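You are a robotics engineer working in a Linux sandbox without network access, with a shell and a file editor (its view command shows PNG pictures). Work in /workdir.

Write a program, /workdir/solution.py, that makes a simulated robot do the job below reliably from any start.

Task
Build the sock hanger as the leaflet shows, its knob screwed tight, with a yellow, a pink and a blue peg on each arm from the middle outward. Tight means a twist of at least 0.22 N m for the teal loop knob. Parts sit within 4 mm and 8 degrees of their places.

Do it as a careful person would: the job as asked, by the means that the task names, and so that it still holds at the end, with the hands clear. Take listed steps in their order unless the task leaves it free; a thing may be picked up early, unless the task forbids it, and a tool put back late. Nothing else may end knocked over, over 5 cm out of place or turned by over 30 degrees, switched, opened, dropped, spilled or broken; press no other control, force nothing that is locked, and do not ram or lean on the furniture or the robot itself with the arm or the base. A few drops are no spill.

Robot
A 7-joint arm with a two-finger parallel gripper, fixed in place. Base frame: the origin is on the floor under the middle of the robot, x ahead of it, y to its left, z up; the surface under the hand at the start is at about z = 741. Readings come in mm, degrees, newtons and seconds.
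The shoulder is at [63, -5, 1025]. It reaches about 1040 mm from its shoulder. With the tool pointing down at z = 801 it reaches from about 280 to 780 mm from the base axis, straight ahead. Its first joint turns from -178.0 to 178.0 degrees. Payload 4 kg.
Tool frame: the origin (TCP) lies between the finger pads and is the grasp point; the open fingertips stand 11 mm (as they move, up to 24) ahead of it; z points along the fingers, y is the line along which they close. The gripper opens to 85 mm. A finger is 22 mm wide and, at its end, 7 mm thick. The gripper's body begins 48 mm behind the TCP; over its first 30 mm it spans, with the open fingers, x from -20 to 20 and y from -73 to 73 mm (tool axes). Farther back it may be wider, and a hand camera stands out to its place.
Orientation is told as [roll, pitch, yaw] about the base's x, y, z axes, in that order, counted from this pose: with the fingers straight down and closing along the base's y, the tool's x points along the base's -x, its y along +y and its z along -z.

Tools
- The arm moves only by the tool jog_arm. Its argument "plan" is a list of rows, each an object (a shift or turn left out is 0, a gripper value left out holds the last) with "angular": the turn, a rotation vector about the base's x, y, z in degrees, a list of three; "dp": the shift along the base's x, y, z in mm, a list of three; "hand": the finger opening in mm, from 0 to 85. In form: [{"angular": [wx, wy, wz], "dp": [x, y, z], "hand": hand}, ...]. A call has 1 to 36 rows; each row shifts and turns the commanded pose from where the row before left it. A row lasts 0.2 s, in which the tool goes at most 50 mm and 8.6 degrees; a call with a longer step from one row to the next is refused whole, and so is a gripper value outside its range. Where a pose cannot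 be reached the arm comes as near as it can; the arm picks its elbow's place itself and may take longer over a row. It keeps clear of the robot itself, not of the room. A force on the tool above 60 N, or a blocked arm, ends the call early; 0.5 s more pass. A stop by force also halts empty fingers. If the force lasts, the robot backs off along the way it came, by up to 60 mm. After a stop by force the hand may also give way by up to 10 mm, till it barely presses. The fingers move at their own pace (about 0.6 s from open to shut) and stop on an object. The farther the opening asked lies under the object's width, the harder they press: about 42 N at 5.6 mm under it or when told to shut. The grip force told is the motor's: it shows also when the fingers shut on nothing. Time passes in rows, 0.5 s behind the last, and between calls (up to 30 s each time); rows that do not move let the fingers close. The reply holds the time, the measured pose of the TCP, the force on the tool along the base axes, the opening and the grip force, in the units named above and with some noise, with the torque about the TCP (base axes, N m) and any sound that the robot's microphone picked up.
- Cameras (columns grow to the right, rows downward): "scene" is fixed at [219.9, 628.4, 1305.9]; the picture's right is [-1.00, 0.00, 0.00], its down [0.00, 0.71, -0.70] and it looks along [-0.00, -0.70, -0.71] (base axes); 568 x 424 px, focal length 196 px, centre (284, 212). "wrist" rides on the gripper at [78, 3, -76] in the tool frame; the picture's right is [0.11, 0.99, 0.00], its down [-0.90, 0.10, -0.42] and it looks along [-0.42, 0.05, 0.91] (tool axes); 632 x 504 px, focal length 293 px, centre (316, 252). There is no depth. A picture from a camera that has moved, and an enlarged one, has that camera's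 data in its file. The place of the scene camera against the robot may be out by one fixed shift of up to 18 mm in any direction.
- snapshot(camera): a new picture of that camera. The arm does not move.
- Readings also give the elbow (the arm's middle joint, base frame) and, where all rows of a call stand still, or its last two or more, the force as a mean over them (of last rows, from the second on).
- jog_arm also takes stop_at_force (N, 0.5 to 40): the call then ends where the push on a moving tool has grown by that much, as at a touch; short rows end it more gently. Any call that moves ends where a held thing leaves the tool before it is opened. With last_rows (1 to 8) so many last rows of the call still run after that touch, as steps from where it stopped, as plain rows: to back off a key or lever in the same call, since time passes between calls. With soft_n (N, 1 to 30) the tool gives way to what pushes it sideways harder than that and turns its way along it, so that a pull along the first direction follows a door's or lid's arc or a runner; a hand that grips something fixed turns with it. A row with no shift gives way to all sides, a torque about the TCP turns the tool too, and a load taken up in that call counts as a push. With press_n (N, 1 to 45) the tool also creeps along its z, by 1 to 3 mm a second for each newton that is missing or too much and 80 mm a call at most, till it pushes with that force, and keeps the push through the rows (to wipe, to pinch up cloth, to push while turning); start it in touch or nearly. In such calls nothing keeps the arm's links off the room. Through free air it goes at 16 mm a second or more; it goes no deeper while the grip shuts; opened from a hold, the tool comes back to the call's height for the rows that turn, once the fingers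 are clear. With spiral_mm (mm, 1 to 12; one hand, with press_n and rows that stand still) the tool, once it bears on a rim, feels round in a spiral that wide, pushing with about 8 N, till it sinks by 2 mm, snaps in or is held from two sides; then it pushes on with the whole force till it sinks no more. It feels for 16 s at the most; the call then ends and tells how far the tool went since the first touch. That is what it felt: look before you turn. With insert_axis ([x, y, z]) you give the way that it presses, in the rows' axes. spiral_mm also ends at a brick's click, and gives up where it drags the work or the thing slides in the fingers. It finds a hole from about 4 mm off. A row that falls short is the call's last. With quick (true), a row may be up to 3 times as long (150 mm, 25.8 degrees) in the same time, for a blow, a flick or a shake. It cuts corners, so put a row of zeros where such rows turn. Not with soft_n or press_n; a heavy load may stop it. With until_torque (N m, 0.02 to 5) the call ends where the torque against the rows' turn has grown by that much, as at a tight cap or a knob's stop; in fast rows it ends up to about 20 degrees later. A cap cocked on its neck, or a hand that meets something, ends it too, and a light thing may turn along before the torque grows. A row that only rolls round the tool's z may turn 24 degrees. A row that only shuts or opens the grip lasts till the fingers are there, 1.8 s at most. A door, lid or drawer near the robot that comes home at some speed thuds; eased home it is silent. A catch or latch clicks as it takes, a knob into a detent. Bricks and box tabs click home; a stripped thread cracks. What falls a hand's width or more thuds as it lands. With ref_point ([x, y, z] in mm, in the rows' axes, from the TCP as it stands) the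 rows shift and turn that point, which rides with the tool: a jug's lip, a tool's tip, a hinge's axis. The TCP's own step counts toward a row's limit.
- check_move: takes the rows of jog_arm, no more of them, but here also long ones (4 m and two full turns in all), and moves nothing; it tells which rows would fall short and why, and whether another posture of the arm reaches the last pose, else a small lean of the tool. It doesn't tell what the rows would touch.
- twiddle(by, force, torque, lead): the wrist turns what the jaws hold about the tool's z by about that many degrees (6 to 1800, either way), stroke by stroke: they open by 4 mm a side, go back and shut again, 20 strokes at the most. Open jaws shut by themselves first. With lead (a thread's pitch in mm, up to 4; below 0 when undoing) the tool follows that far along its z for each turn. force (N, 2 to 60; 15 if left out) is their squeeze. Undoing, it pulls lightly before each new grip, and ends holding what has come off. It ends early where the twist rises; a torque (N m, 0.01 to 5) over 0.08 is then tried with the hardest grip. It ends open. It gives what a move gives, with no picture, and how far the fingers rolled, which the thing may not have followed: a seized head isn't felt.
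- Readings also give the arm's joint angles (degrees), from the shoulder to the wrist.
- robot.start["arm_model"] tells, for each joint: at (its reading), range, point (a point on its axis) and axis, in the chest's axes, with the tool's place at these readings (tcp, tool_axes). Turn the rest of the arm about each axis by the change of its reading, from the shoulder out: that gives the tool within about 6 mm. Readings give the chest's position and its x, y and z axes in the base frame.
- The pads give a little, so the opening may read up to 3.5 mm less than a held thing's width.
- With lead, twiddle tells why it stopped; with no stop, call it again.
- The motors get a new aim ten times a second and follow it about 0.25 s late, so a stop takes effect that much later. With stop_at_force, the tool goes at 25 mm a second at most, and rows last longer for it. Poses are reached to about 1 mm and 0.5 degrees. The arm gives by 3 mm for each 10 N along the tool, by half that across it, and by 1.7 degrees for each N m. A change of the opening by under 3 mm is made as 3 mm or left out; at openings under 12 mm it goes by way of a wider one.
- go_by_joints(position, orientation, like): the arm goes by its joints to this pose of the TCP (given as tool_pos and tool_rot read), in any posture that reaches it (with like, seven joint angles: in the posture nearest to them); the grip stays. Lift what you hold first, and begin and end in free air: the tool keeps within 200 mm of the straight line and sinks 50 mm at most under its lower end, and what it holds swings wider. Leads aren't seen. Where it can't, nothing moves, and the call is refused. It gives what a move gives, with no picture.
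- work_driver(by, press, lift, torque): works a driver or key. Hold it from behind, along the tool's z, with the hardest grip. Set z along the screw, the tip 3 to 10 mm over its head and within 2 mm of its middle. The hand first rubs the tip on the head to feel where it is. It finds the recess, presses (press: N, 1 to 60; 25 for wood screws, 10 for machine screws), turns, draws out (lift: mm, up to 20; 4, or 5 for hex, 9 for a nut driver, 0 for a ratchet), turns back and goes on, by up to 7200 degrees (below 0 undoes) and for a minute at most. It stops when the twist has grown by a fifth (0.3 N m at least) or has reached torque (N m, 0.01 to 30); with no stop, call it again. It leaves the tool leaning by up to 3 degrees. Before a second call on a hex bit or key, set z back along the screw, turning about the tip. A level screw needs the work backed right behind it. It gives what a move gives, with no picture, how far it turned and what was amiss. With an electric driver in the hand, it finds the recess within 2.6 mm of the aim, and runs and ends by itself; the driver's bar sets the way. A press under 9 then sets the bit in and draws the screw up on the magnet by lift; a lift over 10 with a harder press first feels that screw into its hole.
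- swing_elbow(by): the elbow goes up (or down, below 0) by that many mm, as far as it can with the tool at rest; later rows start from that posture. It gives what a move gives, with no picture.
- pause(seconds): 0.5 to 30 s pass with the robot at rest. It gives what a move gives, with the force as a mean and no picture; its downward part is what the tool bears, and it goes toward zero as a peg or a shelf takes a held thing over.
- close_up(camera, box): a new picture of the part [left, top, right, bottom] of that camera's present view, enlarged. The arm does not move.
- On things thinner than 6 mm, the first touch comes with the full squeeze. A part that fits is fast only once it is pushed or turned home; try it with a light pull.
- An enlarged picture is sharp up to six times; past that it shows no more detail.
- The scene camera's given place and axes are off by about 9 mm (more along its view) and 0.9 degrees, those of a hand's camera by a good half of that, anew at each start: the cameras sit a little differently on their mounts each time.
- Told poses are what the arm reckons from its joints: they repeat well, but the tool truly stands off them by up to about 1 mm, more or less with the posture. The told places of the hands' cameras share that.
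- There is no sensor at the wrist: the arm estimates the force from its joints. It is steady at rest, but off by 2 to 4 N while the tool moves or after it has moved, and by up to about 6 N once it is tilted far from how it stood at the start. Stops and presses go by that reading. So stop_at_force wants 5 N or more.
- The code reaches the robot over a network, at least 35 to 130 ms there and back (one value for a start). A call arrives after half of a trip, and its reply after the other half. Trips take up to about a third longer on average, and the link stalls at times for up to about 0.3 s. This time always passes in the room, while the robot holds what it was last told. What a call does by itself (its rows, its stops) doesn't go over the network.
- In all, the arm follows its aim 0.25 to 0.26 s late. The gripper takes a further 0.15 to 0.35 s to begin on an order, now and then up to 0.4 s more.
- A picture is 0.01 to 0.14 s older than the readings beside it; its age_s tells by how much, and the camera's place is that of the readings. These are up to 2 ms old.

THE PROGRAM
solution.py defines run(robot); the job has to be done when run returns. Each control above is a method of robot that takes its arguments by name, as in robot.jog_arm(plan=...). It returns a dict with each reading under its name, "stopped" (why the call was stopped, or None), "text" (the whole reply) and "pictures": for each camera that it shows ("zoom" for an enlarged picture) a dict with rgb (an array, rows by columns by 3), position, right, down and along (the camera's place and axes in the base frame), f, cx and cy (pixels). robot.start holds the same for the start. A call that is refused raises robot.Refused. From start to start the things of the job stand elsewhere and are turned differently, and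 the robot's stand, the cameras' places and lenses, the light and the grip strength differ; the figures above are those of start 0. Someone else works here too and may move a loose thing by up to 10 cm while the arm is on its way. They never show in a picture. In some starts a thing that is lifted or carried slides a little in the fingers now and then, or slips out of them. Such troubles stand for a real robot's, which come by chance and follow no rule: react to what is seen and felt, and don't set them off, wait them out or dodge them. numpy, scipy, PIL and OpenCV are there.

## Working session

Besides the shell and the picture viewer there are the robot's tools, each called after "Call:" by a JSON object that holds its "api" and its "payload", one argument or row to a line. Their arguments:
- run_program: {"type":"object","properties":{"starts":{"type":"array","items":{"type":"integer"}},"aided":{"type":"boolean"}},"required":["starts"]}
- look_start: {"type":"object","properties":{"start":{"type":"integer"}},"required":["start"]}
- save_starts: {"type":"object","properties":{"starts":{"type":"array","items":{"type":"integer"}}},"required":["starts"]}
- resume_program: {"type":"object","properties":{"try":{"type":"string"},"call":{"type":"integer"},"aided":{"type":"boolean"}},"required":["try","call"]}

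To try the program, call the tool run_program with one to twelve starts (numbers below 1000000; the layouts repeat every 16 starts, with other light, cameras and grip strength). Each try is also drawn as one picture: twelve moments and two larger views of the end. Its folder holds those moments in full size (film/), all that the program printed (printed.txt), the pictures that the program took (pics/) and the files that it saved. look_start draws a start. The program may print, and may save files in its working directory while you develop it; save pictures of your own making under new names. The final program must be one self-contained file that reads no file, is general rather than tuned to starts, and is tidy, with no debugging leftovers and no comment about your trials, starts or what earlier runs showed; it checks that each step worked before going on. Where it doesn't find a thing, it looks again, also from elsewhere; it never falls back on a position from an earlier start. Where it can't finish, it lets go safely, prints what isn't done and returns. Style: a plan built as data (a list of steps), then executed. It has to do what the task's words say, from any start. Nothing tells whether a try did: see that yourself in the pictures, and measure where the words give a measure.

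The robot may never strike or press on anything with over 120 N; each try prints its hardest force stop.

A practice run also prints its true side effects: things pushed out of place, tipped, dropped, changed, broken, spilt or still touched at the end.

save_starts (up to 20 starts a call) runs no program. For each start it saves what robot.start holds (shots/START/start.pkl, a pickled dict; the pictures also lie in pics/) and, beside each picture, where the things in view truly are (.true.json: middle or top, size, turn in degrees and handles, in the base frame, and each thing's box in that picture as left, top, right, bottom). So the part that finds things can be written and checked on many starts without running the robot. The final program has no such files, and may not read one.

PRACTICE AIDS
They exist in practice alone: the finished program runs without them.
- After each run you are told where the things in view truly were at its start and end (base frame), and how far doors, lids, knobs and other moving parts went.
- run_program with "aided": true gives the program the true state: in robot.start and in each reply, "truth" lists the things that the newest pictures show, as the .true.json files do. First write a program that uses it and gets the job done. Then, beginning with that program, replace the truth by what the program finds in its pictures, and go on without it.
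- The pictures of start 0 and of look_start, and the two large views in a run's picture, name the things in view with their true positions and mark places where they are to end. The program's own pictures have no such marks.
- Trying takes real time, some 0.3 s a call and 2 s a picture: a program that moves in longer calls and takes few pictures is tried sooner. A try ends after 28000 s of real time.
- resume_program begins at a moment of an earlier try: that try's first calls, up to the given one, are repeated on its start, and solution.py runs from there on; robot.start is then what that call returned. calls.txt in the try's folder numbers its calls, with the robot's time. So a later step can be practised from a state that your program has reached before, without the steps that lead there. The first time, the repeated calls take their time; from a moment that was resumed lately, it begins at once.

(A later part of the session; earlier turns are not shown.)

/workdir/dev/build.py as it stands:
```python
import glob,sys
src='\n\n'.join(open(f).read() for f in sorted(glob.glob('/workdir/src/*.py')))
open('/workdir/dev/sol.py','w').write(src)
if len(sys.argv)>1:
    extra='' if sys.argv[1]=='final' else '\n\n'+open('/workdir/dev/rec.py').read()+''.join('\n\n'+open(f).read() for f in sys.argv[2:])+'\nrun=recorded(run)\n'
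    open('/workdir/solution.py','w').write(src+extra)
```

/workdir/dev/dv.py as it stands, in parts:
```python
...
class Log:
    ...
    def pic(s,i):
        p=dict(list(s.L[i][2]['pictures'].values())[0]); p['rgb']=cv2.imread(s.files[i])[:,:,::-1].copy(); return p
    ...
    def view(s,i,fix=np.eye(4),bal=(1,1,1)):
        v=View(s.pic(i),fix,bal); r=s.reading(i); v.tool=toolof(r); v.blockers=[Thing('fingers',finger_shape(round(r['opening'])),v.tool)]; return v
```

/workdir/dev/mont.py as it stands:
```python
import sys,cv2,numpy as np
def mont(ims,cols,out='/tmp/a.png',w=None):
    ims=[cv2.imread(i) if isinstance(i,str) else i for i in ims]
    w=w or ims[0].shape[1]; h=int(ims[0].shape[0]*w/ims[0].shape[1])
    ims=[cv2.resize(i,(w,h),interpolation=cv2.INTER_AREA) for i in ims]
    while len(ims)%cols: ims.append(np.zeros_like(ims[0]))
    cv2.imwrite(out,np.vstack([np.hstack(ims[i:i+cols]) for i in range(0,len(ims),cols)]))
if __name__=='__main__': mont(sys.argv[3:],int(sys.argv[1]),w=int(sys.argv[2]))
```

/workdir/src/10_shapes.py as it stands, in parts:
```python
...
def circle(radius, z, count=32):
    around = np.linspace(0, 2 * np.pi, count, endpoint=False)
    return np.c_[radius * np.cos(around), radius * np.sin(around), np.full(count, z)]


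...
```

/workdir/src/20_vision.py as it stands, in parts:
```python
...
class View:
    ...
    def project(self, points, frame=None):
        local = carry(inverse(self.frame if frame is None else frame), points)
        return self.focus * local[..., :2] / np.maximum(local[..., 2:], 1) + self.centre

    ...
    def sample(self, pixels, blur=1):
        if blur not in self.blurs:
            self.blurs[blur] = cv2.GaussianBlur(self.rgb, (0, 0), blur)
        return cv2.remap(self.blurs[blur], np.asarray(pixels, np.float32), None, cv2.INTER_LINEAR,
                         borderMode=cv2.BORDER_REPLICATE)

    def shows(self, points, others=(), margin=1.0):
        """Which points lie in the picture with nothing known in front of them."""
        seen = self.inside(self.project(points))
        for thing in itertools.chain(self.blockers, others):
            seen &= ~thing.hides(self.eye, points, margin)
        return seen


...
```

Call:
{"api": "run_program", "payload": {
  "starts": [0,1,2,3,4,5,6,7],
  "aided": true
}}

```text
start 0: the program ran to its end; ended at 41 s after 29 calls; force stops 0; side effects: none; picture: runs/008_start0/film.png
truly, at the start (base frame, mm): sock hanger stand middle [478.0, 185.0, 838.0], turned -121.0 degrees; teal hanger arm middle [538.0, 578.0, 772.0], turned 1.0 degrees; teal hanger arm middle [517.0, 518.0, 772.0], turned -13.0 degrees; teal hanger arm middle [515.0, 463.0, 772.0], turned 0.0 degrees; teal hanger arm middle [493.0, 413.0, 772.0], turned -13.0 degrees; white hub cover middle [664.0, 506.0, 763.0], turned 47.0 degrees; teal loop knob middle [637.0, 412.0, 773.0], turned 55.0 degrees; yellow hanging peg middle [563.0, -141.0, 790.0], turned 71.0 degrees; yellow hanging peg middle [392.0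, -140.0, 790.0], turned -116.0 degrees; yellow hanging peg middle [499.0, -71.0, 790.0], turned 73.0 degrees; yellow hanging peg middle [591.0, -49.0, 790.0], turned 73.0 degrees; pink hanging peg middle [420.0, -47.0, 790.0], turned -103.0 degrees; pink hanging peg middle [549.0, -187.0, 790.0], turned 73.0 degrees; pink hanging peg middle [406.0, -94.0, 790.0], turned 66.0 degrees; pink hanging peg middle [513.0, -25.0, 790.0], turned 73.0 degrees; blue hanging peg middle [470.0, -163.0, 790.0], turned 74.0 degrees
truly, at the end (base frame, mm): sock hanger stand middle [478.0, 185.0, 838.0], turned -121.0 degrees; teal hanger arm middle [538.0, 578.0, 772.0], turned 1.0 degrees; teal hanger arm middle [517.0, 518.0, 772.0], turned -13.0 degrees; teal hanger arm middle [515.0, 463.0, 772.0], turned 0.0 degrees; teal hanger arm middle [493.0, 413.0, 772.0], turned -13.0 degrees; white hub cover middle [664.0, 506.0, 763.0], turned 47.0 degrees; teal loop knob middle [637.0, 412.0, 773.0], turned 55.0 degrees; yellow hanging peg middle [563.0, -141.0, 790.0], turned 71.0 degrees; yellow hanging peg middle [392.0, -140.0, 790.0], turned -116.0 degrees; yellow hanging peg middle [499.0, -71.0, 790.0], turned 73.0 degrees; yellow hanging peg middle [591.0, -49.0, 790.0], turned 73.0 degrees; pink hanging peg middle [420.0, -47.0, 790.0], turned -103.0 degrees; pink hanging peg middle [549.0, -187.0, 790.0], turned 73.0 degrees; pink hanging peg middle [406.0, -94.0, 790.0], turned 66.0 degrees; pink hanging peg middle [513.0, -25.0, 790.0], turned 73.0 degrees; blue hanging peg middle [470.0, -163.0, 790.0], turned 74.0 degrees

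start 1: the program ran to its end; ended at 45 s after 29 calls; force stops 0; side effects: none; picture: runs/008_start1/film.png
truly, at the start (base frame, mm): sock hanger stand middle [524.0, 89.0, 847.0], turned 6.0 degrees; teal hanger arm middle [533.0, 582.0, 778.0], turned -14.0 degrees; teal hanger arm middle [524.0, 522.0, 778.0], turned 2.0 degrees; teal hanger arm middle [526.0, 458.0, 778.0], turned -3.0 degrees; teal hanger arm middle [515.0, 407.0, 776.0], turned -5.0 degrees; white hub cover middle [681.0, 526.0, 769.0], turned 37.0 degrees; teal loop knob middle [647.0, 432.0, 773.0], turned 109.0 degrees; yellow hanging peg middle [662.0, -212.0, 797.0], turned 79.0 degrees; yellow hanging peg middle [486.0, -228.0, 797.0], turned 79.0 degrees; yellow hanging peg middle [589.0, -147.0, 797.0], turned -93.0 degrees; yellow hanging peg middle [682.0, -115.0, 797.0], turned 79.0 degrees; pink hanging peg middle [506.0, -130.0, 797.0], turned 79.0 degrees; pink hanging peg middle [653.0, -261.0, 797.0], turned 79.0 degrees; pink hanging peg middle [496.0, -179.0, 797.0], turned 79.0 degrees; pink hanging peg middle [599.0, -98.0, 797.0], turned -99.0 degrees; blue hanging peg middle [569.0, -245.0, 797.0], turned 79.0 degrees
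truly, at the end (base frame, mm): sock hanger stand middle [524.0, 89.0, 847.0], turned 6.0 degrees; teal hanger arm middle [533.0, 582.0, 778.0], turned -14.0 degrees; teal hanger arm middle [524.0, 522.0, 778.0], turned 2.0 degrees; teal hanger arm middle [526.0, 458.0, 778.0], turned -3.0 degrees; teal hanger arm middle [515.0, 407.0, 776.0], turned -5.0 degrees; white hub cover middle [681.0, 526.0, 769.0], turned 37.0 degrees; teal loop knob middle [647.0, 432.0, 773.0], turned 109.0 degrees; yellow hanging peg middle [662.0, -212.0, 797.0], turned 79.0 degrees; yellow hanging peg middle [486.0, -228.0, 797.0], turned 79.0 degrees; yellow hanging peg middle [589.0, -147.0, 797.0], turned -93.0 degrees; yellow hanging peg middle [682.0, -115.0, 797.0], turned 79.0 degrees; pink hanging peg middle [506.0, -130.0, 797.0], turned 79.0 degrees; pink hanging peg middle [653.0, -261.0, 797.0], turned 79.0 degrees; pink hanging peg middle [496.0, -179.0, 797.0], turned 79.0 degrees; pink hanging peg middle [599.0, -98.0, 797.0], turned -99.0 degrees; blue hanging peg middle [569.0, -245.0, 797.0], turned 79.0 degrees

start 2: the program ran to its end; ended at 41 s after 29 calls; force stops 0; side effects: none; picture: runs/008_start2/film.png
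truly, at the start (base frame, mm): sock hanger stand middle [590.0, 281.0, 836.0], turned -66.0 degrees; teal hanger arm middle [556.0, 718.0, 772.0], turned -4.0 degrees; teal hanger arm middle [549.0, 660.0, 772.0], turned 7.0 degrees; teal hanger arm middle [560.0, 616.0, 772.0], turned 1.0 degrees; teal hanger arm middle [498.0, 557.0, 770.0], turned -23.0 degrees; white hub cover middle [695.0, 676.0, 763.0], turned 34.0 degrees; teal loop knob middle [701.0, 459.0, 764.0], turned -1.0 degrees; yellow hanging peg middle [601.0, -68.0, 790.0], turned 93.0 degrees; yellow hanging peg middle [445.0, -122.0, 790.0], turned 92.0 degrees; yellow hanging peg middle [520.0, -25.0, 790.0], turned -79.0 degrees; yellow hanging peg middle [597.0, 25.0, 790.0], turned 98.0 degrees; pink hanging peg middle [440.0, -29.0, 790.0], turned 93.0 degrees; pink hanging peg middle [603.0, -115.0, 790.0], turned 93.0 degrees; pink hanging peg middle [442.0, -75.0, 790.0], turned -85.0 degrees; pink hanging peg middle [517.0, 21.0, 790.0], turned 93.0 degrees; blue hanging peg middle [524.0, -119.0, 790.0], turned 95.0 degrees
truly, at the end (base frame, mm): sock hanger stand middle [590.0, 281.0, 836.0], turned -66.0 degrees; teal hanger arm middle [556.0, 718.0, 772.0], turned -4.0 degrees; teal hanger arm middle [549.0, 660.0, 772.0], turned 7.0 degrees; teal hanger arm middle [560.0, 616.0, 772.0], turned 1.0 degrees; teal hanger arm middle [498.0, 557.0, 770.0], turned -23.0 degrees; white hub cover middle [695.0, 676.0, 763.0], turned 34.0 degrees; teal loop knob middle [701.0, 459.0, 764.0], turned -1.0 degrees; yellow hanging peg middle [601.0, -68.0, 790.0], turned 93.0 degrees; yellow hanging peg middle [445.0, -122.0, 790.0], turned 92.0 degrees; yellow hanging peg middle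 [520.0, -25.0, 790.0], turned -79.0 degrees; yellow hanging peg middle [597.0, 25.0, 790.0], turned 98.0 degrees; pink hanging peg middle [440.0, -29.0, 790.0], turned 93.0 degrees; pink hanging peg middle [603.0, -115.0, 790.0], turned 93.0 degrees; pink hanging peg middle [442.0, -75.0, 790.0], turned -85.0 degrees; pink hanging peg middle [517.0, 21.0, 790.0], turned 93.0 degrees; blue hanging peg middle [524.0, -119.0, 790.0], turned 95.0 degrees

start 3: the program ran to its end; ended at 43 s after 29 calls; force stops 0; side effects: none; picture: runs/008_start3/film.png
truly, at the start (base frame, mm): sock hanger stand middle [571.0, 194.0, 843.0], turned -110.0 degrees; teal hanger arm middle [452.0, 603.0, 777.0], turned 21.0 degrees; teal hanger arm middle [464.0, 552.0, 777.0], turned 33.0 degrees; teal hanger arm middle [488.0, 508.0, 777.0], turned 25.0 degrees; teal hanger arm middle [492.0, 456.0, 777.0], turned 15.0 degrees; white hub cover middle [597.0, 617.0, 768.0], turned -112.0 degrees; teal loop knob middle [611.0, 480.0, 772.0], turned 12.0 degrees; yellow hanging peg middle [591.0, -106.0, 795.0], turned 69.0 degrees; yellow hanging peg middle [423.0, -117.0, 795.0], turned 78.0 degrees; yellow hanging peg middle [523.0, -42.0, 795.0], turned 78.0 degrees; yellow hanging peg middle [612.0, -13.0, 795.0], turned 78.0 degrees; pink hanging peg middle [444.0, -24.0, 795.0], turned 87.0 degrees; pink hanging peg middle [581.0, -152.0, 795.0], turned -93.0 degrees; pink hanging peg middle [433.0, -71.0, 795.0], turned -111.0 degrees; pink hanging peg middle [533.0, 5.0, 795.0], turned 78.0 degrees; blue hanging peg middle [502.0, -134.0, 795.0], turned 78.0 degrees
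truly, at the end (base frame, mm): sock hanger stand middle [571.0, 194.0, 843.0], turned -110.0 degrees; teal hanger arm middle [452.0, 603.0, 777.0], turned 21.0 degrees; teal hanger arm middle [464.0, 552.0, 777.0], turned 33.0 degrees; teal hanger arm middle [488.0, 508.0, 777.0], turned 25.0 degrees; teal hanger arm middle [492.0, 456.0, 777.0], turned 15.0 degrees; white hub cover middle [597.0, 617.0, 768.0], turned -112.0 degrees; teal loop knob middle [611.0, 480.0, 772.0], turned 12.0 degrees; yellow hanging peg middle [591.0, -106.0, 795.0], turned 69.0 degrees; yellow hanging peg middle [423.0, -117.0, 795.0], turned 78.0 degrees; yellow hanging peg middle [523.0, -42.0, 795.0], turned 78.0 degrees; yellow hanging peg middle [612.0, -13.0, 795.0], turned 78.0 degrees; pink hanging peg middle [444.0, -24.0, 795.0], turned 87.0 degrees; pink hanging peg middle [581.0, -152.0, 795.0], turned -93.0 degrees; pink hanging peg middle [433.0, -71.0, 795.0], turned -111.0 degrees; pink hanging peg middle [533.0, 5.0, 795.0], turned 78.0 degrees; blue hanging peg middle [502.0, -134.0, 795.0], turned 78.0 degrees

start 4: the program ran to its end; ended at 46 s after 29 calls; force stops 0; side effects: none; picture: runs/008_start4/film.png
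truly, at the start (base frame, mm): sock hanger stand middle [628.0, 326.0, 848.0], turned 115.0 degrees; teal hanger arm middle [595.0, 648.0, 780.0], turned 0.0 degrees; teal hanger arm middle [588.0, 601.0, 780.0], turned -6.0 degrees; teal hanger arm middle [590.0, 539.0, 780.0], turned 0.0 degrees; teal hanger arm middle [579.0, 486.0, 780.0], turned -2.0 degrees; white hub cover middle [732.0, 597.0, 771.0], turned -101.0 degrees; teal loop knob middle [729.0, 496.0, 782.0], turned -85.0 degrees; yellow hanging peg middle [696.0, -48.0, 799.0], turned 84.0 degrees; yellow hanging peg middle [526.0, -78.0, 799.0], turned -106.0 degrees; yellow hanging peg middle [619.0, 9.0, 799.0], turned 84.0 degrees; yellow hanging peg middle [706.0, 48.0, 799.0], turned 87.0 degrees; pink hanging peg middle [536.0, 19.0, 799.0], turned 84.0 degrees; pink hanging peg middle [690.0, -97.0, 799.0], turned 84.0 degrees; pink hanging peg middle [531.0, -30.0, 799.0], turned 84.0 degrees; pink hanging peg middle [624.0, 58.0, 799.0], turned -105.0 degrees; blue hanging peg middle [608.0, -87.0, 799.0], turned -99.0 degrees
truly, at the end (base frame, mm): sock hanger stand middle [628.0, 326.0, 848.0], turned 115.0 degrees; teal hanger arm middle [595.0, 648.0, 780.0], turned 0.0 degrees; teal hanger arm middle [588.0, 601.0, 780.0], turned -6.0 degrees; teal hanger arm middle [590.0, 539.0, 780.0], turned 0.0 degrees; teal hanger arm middle [579.0, 486.0, 780.0], turned -2.0 degrees; white hub cover middle [732.0, 597.0, 771.0], turned -101.0 degrees; teal loop knob middle [729.0, 496.0, 782.0], turned -85.0 degrees; yellow hanging peg middle [696.0, -48.0, 799.0], turned 84.0 degrees; yellow hanging peg middle [526.0, -78.0, 799.0], turned -106.0 degrees; yellow hanging peg middle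 [619.0, 9.0, 799.0], turned 84.0 degrees; yellow hanging peg middle [706.0, 48.0, 799.0], turned 87.0 degrees; pink hanging peg middle [536.0, 19.0, 799.0], turned 84.0 degrees; pink hanging peg middle [690.0, -97.0, 799.0], turned 84.0 degrees; pink hanging peg middle [531.0, -30.0, 799.0], turned 84.0 degrees; pink hanging peg middle [624.0, 58.0, 799.0], turned -105.0 degrees; blue hanging peg middle [608.0, -87.0, 799.0], turned -99.0 degrees

start 5: the program ran to its end; ended at 44 s after 29 calls; force stops 0; side effects: none; picture: runs/008_start5/film.png
truly, at the start (base frame, mm): sock hanger stand middle [584.0, 210.0, 845.0], turned 109.0 degrees; teal hanger arm middle [509.0, 648.0, 761.0], turned 105.0 degrees; teal hanger arm middle [523.0, 540.0, 780.0], turned -18.0 degrees; teal hanger arm middle [523.0, 484.0, 780.0], turned -6.0 degrees; teal hanger arm middle [488.0, 396.0, 761.0], turned -149.0 degrees; white hub cover middle [676.0, 542.0, 770.0], turned -77.0 degrees; teal loop knob middle [653.0, 434.0, 775.0], turned -126.0 degrees; yellow hanging peg middle [673.0, -145.0, 798.0], turned 85.0 degrees; yellow hanging peg middle [506.0, -177.0, 798.0], turned 92.0 degrees; yellow hanging peg middle [596.0, -90.0, 798.0], turned 75.0 degrees; yellow hanging peg middle [681.0, -50.0, 798.0], turned -86.0 degrees; pink hanging peg middle [515.0, -82.0, 798.0], turned -97.0 degrees; pink hanging peg middle [668.0, -193.0, 798.0], turned 78.0 degrees; pink hanging peg middle [511.0, -130.0, 798.0], turned 75.0 degrees; pink hanging peg middle [601.0, -42.0, 798.0], turned 89.0 degrees; blue hanging peg middle [587.0, -185.0, 798.0], turned 79.0 degrees
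truly, at the end (base frame, mm): sock hanger stand middle [584.0, 210.0, 845.0], turned 109.0 degrees; teal hanger arm middle [509.0, 648.0, 761.0], turned 105.0 degrees; teal hanger arm middle [523.0, 540.0, 780.0], turned -18.0 degrees; teal hanger arm middle [523.0, 484.0, 780.0], turned -6.0 degrees; teal hanger arm middle [488.0, 396.0, 761.0], turned -149.0 degrees; white hub cover middle [676.0, 542.0, 770.0], turned -77.0 degrees; teal loop knob middle [653.0, 434.0, 775.0], turned -126.0 degrees; yellow hanging peg middle [673.0, -145.0, 798.0], turned 85.0 degrees; yellow hanging peg middle [506.0, -177.0, 798.0], turned 92.0 degrees; yellow hanging peg middle [596.0, -90.0, 798.0], turned 75.0 degrees; yellow hanging peg middle [681.0, -50.0, 798.0], turned -86.0 degrees; pink hanging peg middle [515.0, -82.0, 798.0], turned -97.0 degrees; pink hanging peg middle [668.0, -193.0, 798.0], turned 78.0 degrees; pink hanging peg middle [511.0, -130.0, 798.0], turned 75.0 degrees; pink hanging peg middle [601.0, -42.0, 798.0], turned 89.0 degrees; blue hanging peg middle [587.0, -185.0, 798.0], turned 79.0 degrees

start 6: the program ran to its end; ended at 43 s after 29 calls; force stops 0; side effects: none; picture: runs/008_start6/film.png
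truly, at the start (base frame, mm): sock hanger stand middle [379.0, 140.0, 826.0], turned 168.0 degrees; teal hanger arm middle [350.0, 606.0, 761.0], turned 28.0 degrees; teal hanger arm middle [362.0, 540.0, 761.0], turned 4.0 degrees; teal hanger arm middle [479.0, 523.0, 759.0], turned -156.0 degrees; teal hanger arm middle [373.0, 409.0, 751.0], turned -24.0 degrees; white hub cover middle [490.0, 604.0, 752.0], turned -2.0 degrees; teal loop knob middle [501.0, 465.0, 756.0], turned -77.0 degrees; yellow hanging peg middle [561.0, -50.0, 779.0], turned 115.0 degrees; yellow hanging peg middle [434.0, -161.0, 779.0], turned 115.0 degrees; yellow hanging peg middle [468.0, -41.0, 779.0], turned 115.0 degrees; yellow hanging peg middle [521.0, 36.0, 779.0], turned 115.0 degrees; pink hanging peg middle [394.0, -75.0, 779.0], turned 115.0 degrees; pink hanging peg middle [581.0, -93.0, 779.0], turned 115.0 degrees; pink hanging peg middle [414.0, -118.0, 779.0], turned 115.0 degrees; pink hanging peg middle [448.0, 2.0, 779.0], turned -65.0 degrees; blue hanging peg middle [508.0, -127.0, 779.0], turned 110.0 degrees
truly, at the end (base frame, mm): sock hanger stand middle [379.0, 140.0, 826.0], turned 168.0 degrees; teal hanger arm middle [350.0, 606.0, 761.0], turned 28.0 degrees; teal hanger arm middle [362.0, 540.0, 761.0], turned 4.0 degrees; teal hanger arm middle [479.0, 523.0, 759.0], turned -156.0 degrees; teal hanger arm middle [373.0, 409.0, 751.0], turned -24.0 degrees; white hub cover middle [490.0, 604.0, 752.0], turned -2.0 degrees; teal loop knob middle [501.0, 465.0, 756.0], turned -77.0 degrees; yellow hanging peg middle [561.0, -50.0, 779.0], turned 115.0 degrees; yellow hanging peg middle [434.0, -161.0, 779.0], turned 115.0 degrees; yellow hanging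 peg middle [468.0, -41.0, 779.0], turned 115.0 degrees; yellow hanging peg middle [521.0, 36.0, 779.0], turned 115.0 degrees; pink hanging peg middle [394.0, -75.0, 779.0], turned 115.0 degrees; pink hanging peg middle [581.0, -93.0, 779.0], turned 115.0 degrees; pink hanging peg middle [414.0, -118.0, 779.0], turned 115.0 degrees; pink hanging peg middle [448.0, 2.0, 779.0], turned -65.0 degrees; blue hanging peg middle [508.0, -127.0, 779.0], turned 110.0 degrees

start 7: the program ran to its end; ended at 41 s after 29 calls; force stops 0; side effects: none; picture: runs/008_start7/film.png
truly, at the start (base frame, mm): sock hanger stand middle [439.0, 232.0, 836.0], turned 162.0 degrees; teal hanger arm middle [399.0, 541.0, 769.0], turned 8.0 degrees; teal hanger arm middle [406.0, 488.0, 769.0], turned 8.0 degrees; teal hanger arm middle [408.0, 435.0, 769.0], turned 1.0 degrees; teal hanger arm middle [416.0, 387.0, 769.0], turned 4.0 degrees; white hub cover middle [548.0, 528.0, 760.0], turned -85.0 degrees; teal loop knob middle [573.0, 390.0, 765.0], turned -83.0 degrees; yellow hanging peg middle [592.0, -75.0, 787.0], turned 97.0 degrees; yellow hanging peg middle [437.0, -144.0, 787.0], turned 97.0 degrees; yellow hanging peg middle [505.0, -38.0, 787.0], turned 97.0 degrees; yellow hanging peg middle [580.0, 20.0, 787.0], turned 89.0 degrees; pink hanging peg middle [424.0, -48.0, 787.0], turned 97.0 degrees; pink hanging peg middle [599.0, -123.0, 787.0], turned -84.0 degrees; pink hanging peg middle [430.0, -96.0, 787.0], turned 97.0 degrees; pink hanging peg middle [499.0, 10.0, 787.0], turned 106.0 degrees; blue hanging peg middle [518.0, -133.0, 787.0], turned 97.0 degrees
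truly, at the end (base frame, mm): sock hanger stand middle [439.0, 232.0, 836.0], turned 162.0 degrees; teal hanger arm middle [399.0, 541.0, 769.0], turned 8.0 degrees; teal hanger arm middle [406.0, 488.0, 769.0], turned 8.0 degrees; teal hanger arm middle [408.0, 435.0, 769.0], turned 1.0 degrees; teal hanger arm middle [416.0, 387.0, 769.0], turned 4.0 degrees; white hub cover middle [548.0, 528.0, 760.0], turned -85.0 degrees; teal loop knob middle [573.0, 390.0, 765.0], turned -83.0 degrees; yellow hanging peg middle [592.0, -75.0, 787.0], turned 97.0 degrees; yellow hanging peg middle [437.0, -144.0, 787.0], turned 97.0 degrees; yellow hanging peg middle [505.0, -38.0, 787.0], turned 97.0 degrees; yellow hanging peg middle [580.0, 20.0, 787.0], turned 89.0 degrees; pink hanging peg middle [424.0, -48.0, 787.0], turned 97.0 degrees; pink hanging peg middle [599.0, -123.0, 787.0], turned -84.0 degrees; pink hanging peg middle [430.0, -96.0, 787.0], turned 97.0 degrees; pink hanging peg middle [499.0, 10.0, 787.0], turned 106.0 degrees; blue hanging peg middle [518.0, -133.0, 787.0], turned 97.0 degrees
```

```bash
cd /workdir; ls runs; cat runs/*_start2/out.txt
```

```text
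002_start1
003_start9
005_start6
006_start0
007_start0
008_start0
008_start1
008_start2
008_start3
008_start4
008_start5
008_start6
008_start7
[2] go [ 562.28 -134.59 1130.  ] [1.6 0.2] [66.  0. 83. 90.] [3.8, 22.4, 31.6, 66.2, -13.2, 84.5, 100.2] None
[4] go [ 548.64  177.85 1130.  ] [1.1 0.1] [66.  0. 83. 90.] [32.5, 21.5, 20.4, 65.9, -8.3, 83.9, 96.1] None
[6] go [ 394.25  398.34 1130.  ] [0.7 0.2] [66.  0. 83. 90.] [55.1, 21.0, 8.7, 65.9, -3.8, 83.2, 92.8] None
[9] go [ 497.53  581.09 1016.07] [0.5 0.2] [41. 19. 74. 75.] [64.8, 49.3, 12.5, 41.4, 8.7, 72.3, 79.5] None
[11] go [ 524.91  530.59 1013.19] [1.9 0.3] [52. -0. 65.  0.] [57.8, 43.4, 22.8, 53.1, -19.1, 66.0, 10.4] None
[13] go [ 508.99  234.25 1001.8 ] [1.6 0.1] [105.  -0.  36.   1.] [52.1, 14.5, 30.8, 106.0, -15.1, 37.3, 14.4] None
[15] go [ 547.47  304.67 1028.97] [0.8 0.2] [ 70.   1.  70. -95.] [58.7, 35.4, 50.0, 71.1, -29.4, 75.2, -73.8] None
[17] go [ 545.33  253.53 1027.51] [0.4 0.2] [70. -0. 75.  0.] [44.1, 31.5, 29.9, 70.4, -16.2, 77.1, 12.3] None
[19] go [ 591.55  235.59 1030.12] [1.1 0.1] [68. -1. 71. 95.] [28.2, 30.9, 8.9, 68.7, -6.1, 70.9, 98.5] None
[21] go [ 556.82  230.41 1023.94] [0.8 0.2] [106.  -6.  25. 139.] [20.0, 13.6, -4.0, 106.4, -3.6, 25.3, 137.2] None
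[23] go [ 562.68  288.31 1034.83] [1.1 0.3] [66. 27. 77. 68.] [53.8, 35.0, 19.3, 67.1, 15.9, 74.3, 75.7] None
[25] go [ 502.31  -80.65 1031.76] [1.3 0.1] [90. -0. 69. 94.] [10.6, 17.4, 29.1, 90.6, -9.9, 69.2, 103.2] None
[27] go [ 475.7   -54.18 1029.17] [1.5 0.1] [95. -0. 67.  1.] [28.2, 15.1, 46.3, 96.4, -12.7, 68.5, 13.9] None
```

Call:
{"api": "run_program", "payload": {
  "starts": [9,11,12,14],
  "aided": true
}}

```text
start 9: the program ran to its end; ended at 41 s after 29 calls; force stops 0; side effects: none; picture: runs/009_start9/film.png
truly, at the start (base frame, mm): sock hanger stand middle [545.0, 180.0, 829.0], turned 30.0 degrees; teal hanger arm middle [582.0, 606.0, 745.0], turned -10.0 degrees; teal hanger arm middle [541.0, 536.0, 762.0], turned -6.0 degrees; teal hanger arm middle [526.0, 482.0, 762.0], turned -17.0 degrees; teal hanger arm middle [522.0, 403.0, 757.0], turned 1.0 degrees; white hub cover middle [680.0, 510.0, 753.0], turned 0.0 degrees; teal loop knob middle [661.0, 411.0, 763.0], turned 48.0 degrees; yellow hanging peg middle [729.0, -46.0, 780.0], turned 97.0 degrees; yellow hanging peg middle [585.0, -139.0, 780.0], turned -65.0 degrees; yellow hanging peg middle [636.0, -23.0, 780.0], turned -83.0 degrees; yellow hanging peg middle [701.0, 47.0, 780.0], turned 105.0 degrees; pink hanging peg middle [557.0, -46.0, 780.0], turned 97.0 degrees; pink hanging peg middle [742.0, -92.0, 780.0], turned 106.0 degrees; pink hanging peg middle [571.0, -92.0, 780.0], turned -71.0 degrees; pink hanging peg middle [623.0, 24.0, 780.0], turned 106.0 degrees; blue hanging peg middle [664.0, -116.0, 780.0], turned 106.0 degrees
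truly, at the end (base frame, mm): sock hanger stand middle [545.0, 180.0, 829.0], turned 30.0 degrees; teal hanger arm middle [582.0, 606.0, 745.0], turned -10.0 degrees; teal hanger arm middle [541.0, 536.0, 762.0], turned -6.0 degrees; teal hanger arm middle [526.0, 482.0, 762.0], turned -17.0 degrees; teal hanger arm middle [522.0, 403.0, 757.0], turned 1.0 degrees; white hub cover middle [680.0, 510.0, 753.0], turned 0.0 degrees; teal loop knob middle [661.0, 411.0, 763.0], turned 48.0 degrees; yellow hanging peg middle [729.0, -46.0, 780.0], turned 97.0 degrees; yellow hanging peg middle [585.0, -139.0, 780.0], turned -65.0 degrees; yellow hanging peg middle [636.0, -23.0, 780.0], turned -83.0 degrees; yellow hanging peg middle [701.0, 47.0, 780.0], turned 105.0 degrees; pink hanging peg middle [557.0, -46.0, 780.0], turned 97.0 degrees; pink hanging peg middle [742.0, -92.0, 780.0], turned 106.0 degrees; pink hanging peg middle [571.0, -92.0, 780.0], turned -71.0 degrees; pink hanging peg middle [623.0, 24.0, 780.0], turned 106.0 degrees; blue hanging peg middle [664.0, -116.0, 780.0], turned 106.0 degrees

start 11: the program ran to its end; ended at 43 s after 29 calls; force stops 0; side effects: none; picture: runs/009_start11/film.png
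truly, at the start (base frame, mm): sock hanger stand middle [462.0, 345.0, 841.0], turned 47.0 degrees; teal hanger arm middle [483.0, 744.0, 752.0], turned 105.0 degrees; teal hanger arm middle [520.0, 644.0, 772.0], turned 19.0 degrees; teal hanger arm middle [521.0, 589.0, 772.0], turned 19.0 degrees; teal hanger arm middle [546.0, 529.0, 772.0], turned 22.0 degrees; white hub cover middle [660.0, 694.0, 762.0], turned 61.0 degrees; teal loop knob middle [675.0, 558.0, 767.0], turned -164.0 degrees; yellow hanging peg middle [607.0, -38.0, 791.0], turned 80.0 degrees; yellow hanging peg middle [430.0, -32.0, 791.0], turned -102.0 degrees; yellow hanging peg middle [542.0, 36.0, 791.0], turned 72.0 degrees; yellow hanging peg middle [638.0, 57.0, 791.0], turned 72.0 degrees; pink hanging peg middle [461.0, 63.0, 791.0], turned -117.0 degrees; pink hanging peg middle [591.0, -85.0, 791.0], turned 62.0 degrees; pink hanging peg middle [445.0, 16.0, 791.0], turned 81.0 degrees; pink hanging peg middle [557.0, 84.0, 791.0], turned 72.0 degrees; blue hanging peg middle [510.0, -59.0, 791.0], turned -115.0 degrees
truly, at the end (base frame, mm): sock hanger stand middle [462.0, 345.0, 841.0], turned 47.0 degrees; teal hanger arm middle [483.0, 744.0, 752.0], turned 105.0 degrees; teal hanger arm middle [520.0, 644.0, 772.0], turned 19.0 degrees; teal hanger arm middle [521.0, 589.0, 772.0], turned 19.0 degrees; teal hanger arm middle [546.0, 529.0, 772.0], turned 22.0 degrees; white hub cover middle [660.0, 694.0, 762.0], turned 61.0 degrees; teal loop knob middle [675.0, 558.0, 767.0], turned -164.0 degrees; yellow hanging peg middle [607.0, -38.0, 791.0], turned 80.0 degrees; yellow hanging peg middle [430.0, -32.0, 791.0], turned -102.0 degrees; yellow hanging peg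 middle [542.0, 36.0, 791.0], turned 72.0 degrees; yellow hanging peg middle [638.0, 57.0, 791.0], turned 72.0 degrees; pink hanging peg middle [461.0, 63.0, 791.0], turned -117.0 degrees; pink hanging peg middle [591.0, -85.0, 791.0], turned 62.0 degrees; pink hanging peg middle [445.0, 16.0, 791.0], turned 81.0 degrees; pink hanging peg middle [557.0, 84.0, 791.0], turned 72.0 degrees; blue hanging peg middle [510.0, -59.0, 791.0], turned -115.0 degrees

start 12: the program ran to its end; ended at 40 s after 29 calls; force stops 0; side effects: none; picture: runs/009_start12/film.png
truly, at the start (base frame, mm): sock hanger stand middle [699.0, 152.0, 841.0], turned -106.0 degrees; teal hanger arm middle [567.0, 481.0, 773.0], turned 26.0 degrees; teal hanger arm middle [623.0, 435.0, 775.0], turned 3.0 degrees; teal hanger arm middle [627.0, 382.0, 775.0], turned 3.0 degrees; teal hanger arm middle [630.0, 329.0, 775.0], turned 3.0 degrees; white hub cover middle [765.0, 464.0, 766.0], turned -56.0 degrees; teal loop knob middle [673.0, 259.0, 761.0], turned 46.0 degrees; yellow hanging peg middle [681.0, -173.0, 793.0], turned -105.0 degrees; yellow hanging peg middle [515.0, -201.0, 793.0], turned 83.0 degrees; yellow hanging peg middle [606.0, -117.0, 793.0], turned 83.0 degrees; yellow hanging peg middle [692.0, -79.0, 793.0], turned 83.0 degrees; pink hanging peg middle [527.0, -107.0, 793.0], turned 85.0 degrees; pink hanging peg middle [675.0, -220.0, 793.0], turned 83.0 degrees; pink hanging peg middle [521.0, -154.0, 793.0], turned 83.0 degrees; pink hanging peg middle [612.0, -70.0, 793.0], turned -96.0 degrees; blue hanging peg middle [595.0, -211.0, 793.0], turned 83.0 degrees
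truly, at the end (base frame, mm): sock hanger stand middle [699.0, 152.0, 841.0], turned -106.0 degrees; teal hanger arm middle [567.0, 481.0, 773.0], turned 26.0 degrees; teal hanger arm middle [623.0, 435.0, 775.0], turned 3.0 degrees; teal hanger arm middle [627.0, 382.0, 775.0], turned 3.0 degrees; teal hanger arm middle [630.0, 329.0, 775.0], turned 3.0 degrees; white hub cover middle [765.0, 464.0, 766.0], turned -56.0 degrees; teal loop knob middle [673.0, 259.0, 761.0], turned 46.0 degrees; yellow hanging peg middle [681.0, -173.0, 793.0], turned -105.0 degrees; yellow hanging peg middle [515.0, -201.0, 793.0], turned 83.0 degrees; yellow hanging peg middle [606.0, -117.0, 793.0], turned 83.0 degrees; yellow hanging peg middle [692.0, -79.0, 793.0], turned 83.0 degrees; pink hanging peg middle [527.0, -107.0, 793.0], turned 85.0 degrees; pink hanging peg middle [675.0, -220.0, 793.0], turned 83.0 degrees; pink hanging peg middle [521.0, -154.0, 793.0], turned 83.0 degrees; pink hanging peg middle [612.0, -70.0, 793.0], turned -96.0 degrees; blue hanging peg middle [595.0, -211.0, 793.0], turned 83.0 degrees

start 14: the program ran to its end; ended at 42 s after 29 calls; force stops 0; side effects: none; picture: runs/009_start14/film.png
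truly, at the start (base frame, mm): sock hanger stand middle [489.0, 359.0, 835.0], turned 83.0 degrees; teal hanger arm middle [459.0, 733.0, 751.0], turned 160.0 degrees; teal hanger arm middle [474.0, 652.0, 770.0], turned -6.0 degrees; teal hanger arm middle [456.0, 603.0, 770.0], turned -4.0 degrees; teal hanger arm middle [465.0, 548.0, 770.0], turned -18.0 degrees; white hub cover middle [610.0, 663.0, 761.0], turned 39.0 degrees; teal loop knob middle [591.0, 574.0, 771.0], turned -115.0 degrees; yellow hanging peg middle [613.0, -11.0, 788.0], turned 98.0 degrees; yellow hanging peg middle [461.0, -79.0, 788.0], turned -77.0 degrees; yellow hanging peg middle [528.0, 25.0, 788.0], turned 98.0 degrees; yellow hanging peg middle [601.0, 82.0, 788.0], turned 98.0 degrees; pink hanging peg middle [448.0, 14.0, 788.0], turned 98.0 degrees; pink hanging peg middle [620.0, -58.0, 788.0], turned 98.0 degrees; pink hanging peg middle [454.0, -33.0, 788.0], turned 106.0 degrees; pink hanging peg middle [521.0, 72.0, 788.0], turned 107.0 degrees; blue hanging peg middle [540.0, -69.0, 788.0], turned -91.0 degrees
truly, at the end (base frame, mm): sock hanger stand middle [489.0, 359.0, 835.0], turned 83.0 degrees; teal hanger arm middle [459.0, 733.0, 751.0], turned 160.0 degrees; teal hanger arm middle [474.0, 652.0, 770.0], turned -6.0 degrees; teal hanger arm middle [456.0, 603.0, 770.0], turned -4.0 degrees; teal hanger arm middle [465.0, 548.0, 770.0], turned -18.0 degrees; white hub cover middle [610.0, 663.0, 761.0], turned 39.0 degrees; teal loop knob middle [591.0, 574.0, 771.0], turned -115.0 degrees; yellow hanging peg middle [613.0, -11.0, 788.0], turned 98.0 degrees; yellow hanging peg middle [461.0, -79.0, 788.0], turned -77.0 degrees; yellow hanging peg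 middle [528.0, 25.0, 788.0], turned 98.0 degrees; yellow hanging peg middle [601.0, 82.0, 788.0], turned 98.0 degrees; pink hanging peg middle [448.0, 14.0, 788.0], turned 98.0 degrees; pink hanging peg middle [620.0, -58.0, 788.0], turned 98.0 degrees; pink hanging peg middle [454.0, -33.0, 788.0], turned 106.0 degrees; pink hanging peg middle [521.0, 72.0, 788.0], turned 107.0 degrees; blue hanging peg middle [540.0, -69.0, 788.0], turned -91.0 degrees
```

```bash
cd /workdir; cat > dev/t2.py <<'E'
from dv import *
ds=sorted(glob.glob('runs/00[89]_*'),key=lambda d:int(d.split('start')[1]))
def ortho(v,z,x0,x1,y0,y1,res):
    X,Y=np.meshgrid(np.arange(x1,x0,-res),np.arange(y1,y0,-res),indexing='ij'); P=np.stack([X,Y,np.full(X.shape,z)],-1)
    ok=v.shows(P.reshape(-1,3)).reshape(X.shape)
    return v.sample(v.project(P),.3),ok*1e3/np.linalg.norm(P-v.eye,axis=2)
ims=[];lf=[]
for d in ds:
    L=Log(d); T=L.L[0][2]['truth']; z=T[0]['foot_top_z'][0]
    o=[ortho(L.view(i),z,200,1050,-400,950,2.5) for i in L.pics[1:4]]
    k=np.argmax([w for _,w in o],0); im=np.choose(k[...,None],[a for a,_ in o]).astype(np.uint8)[:,:,::-1].copy()
    for r in (500,700,900): cv2.circle(im,(int(950/2.5),int(990/2.5)),int(r/2.5),(255,255,255),1)
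    cv2.putText(im,d[-7:],(5,15),0,.5,(255,255,255)); ims.append(im); lf.append(L.pic(L.pics[-1])['rgb'][:,:,::-1])
mont(ims,3); mont(lf,4,'/tmp/b.png',w=400)
E
python3 dev/t2.py
```

```text
(no output)
```

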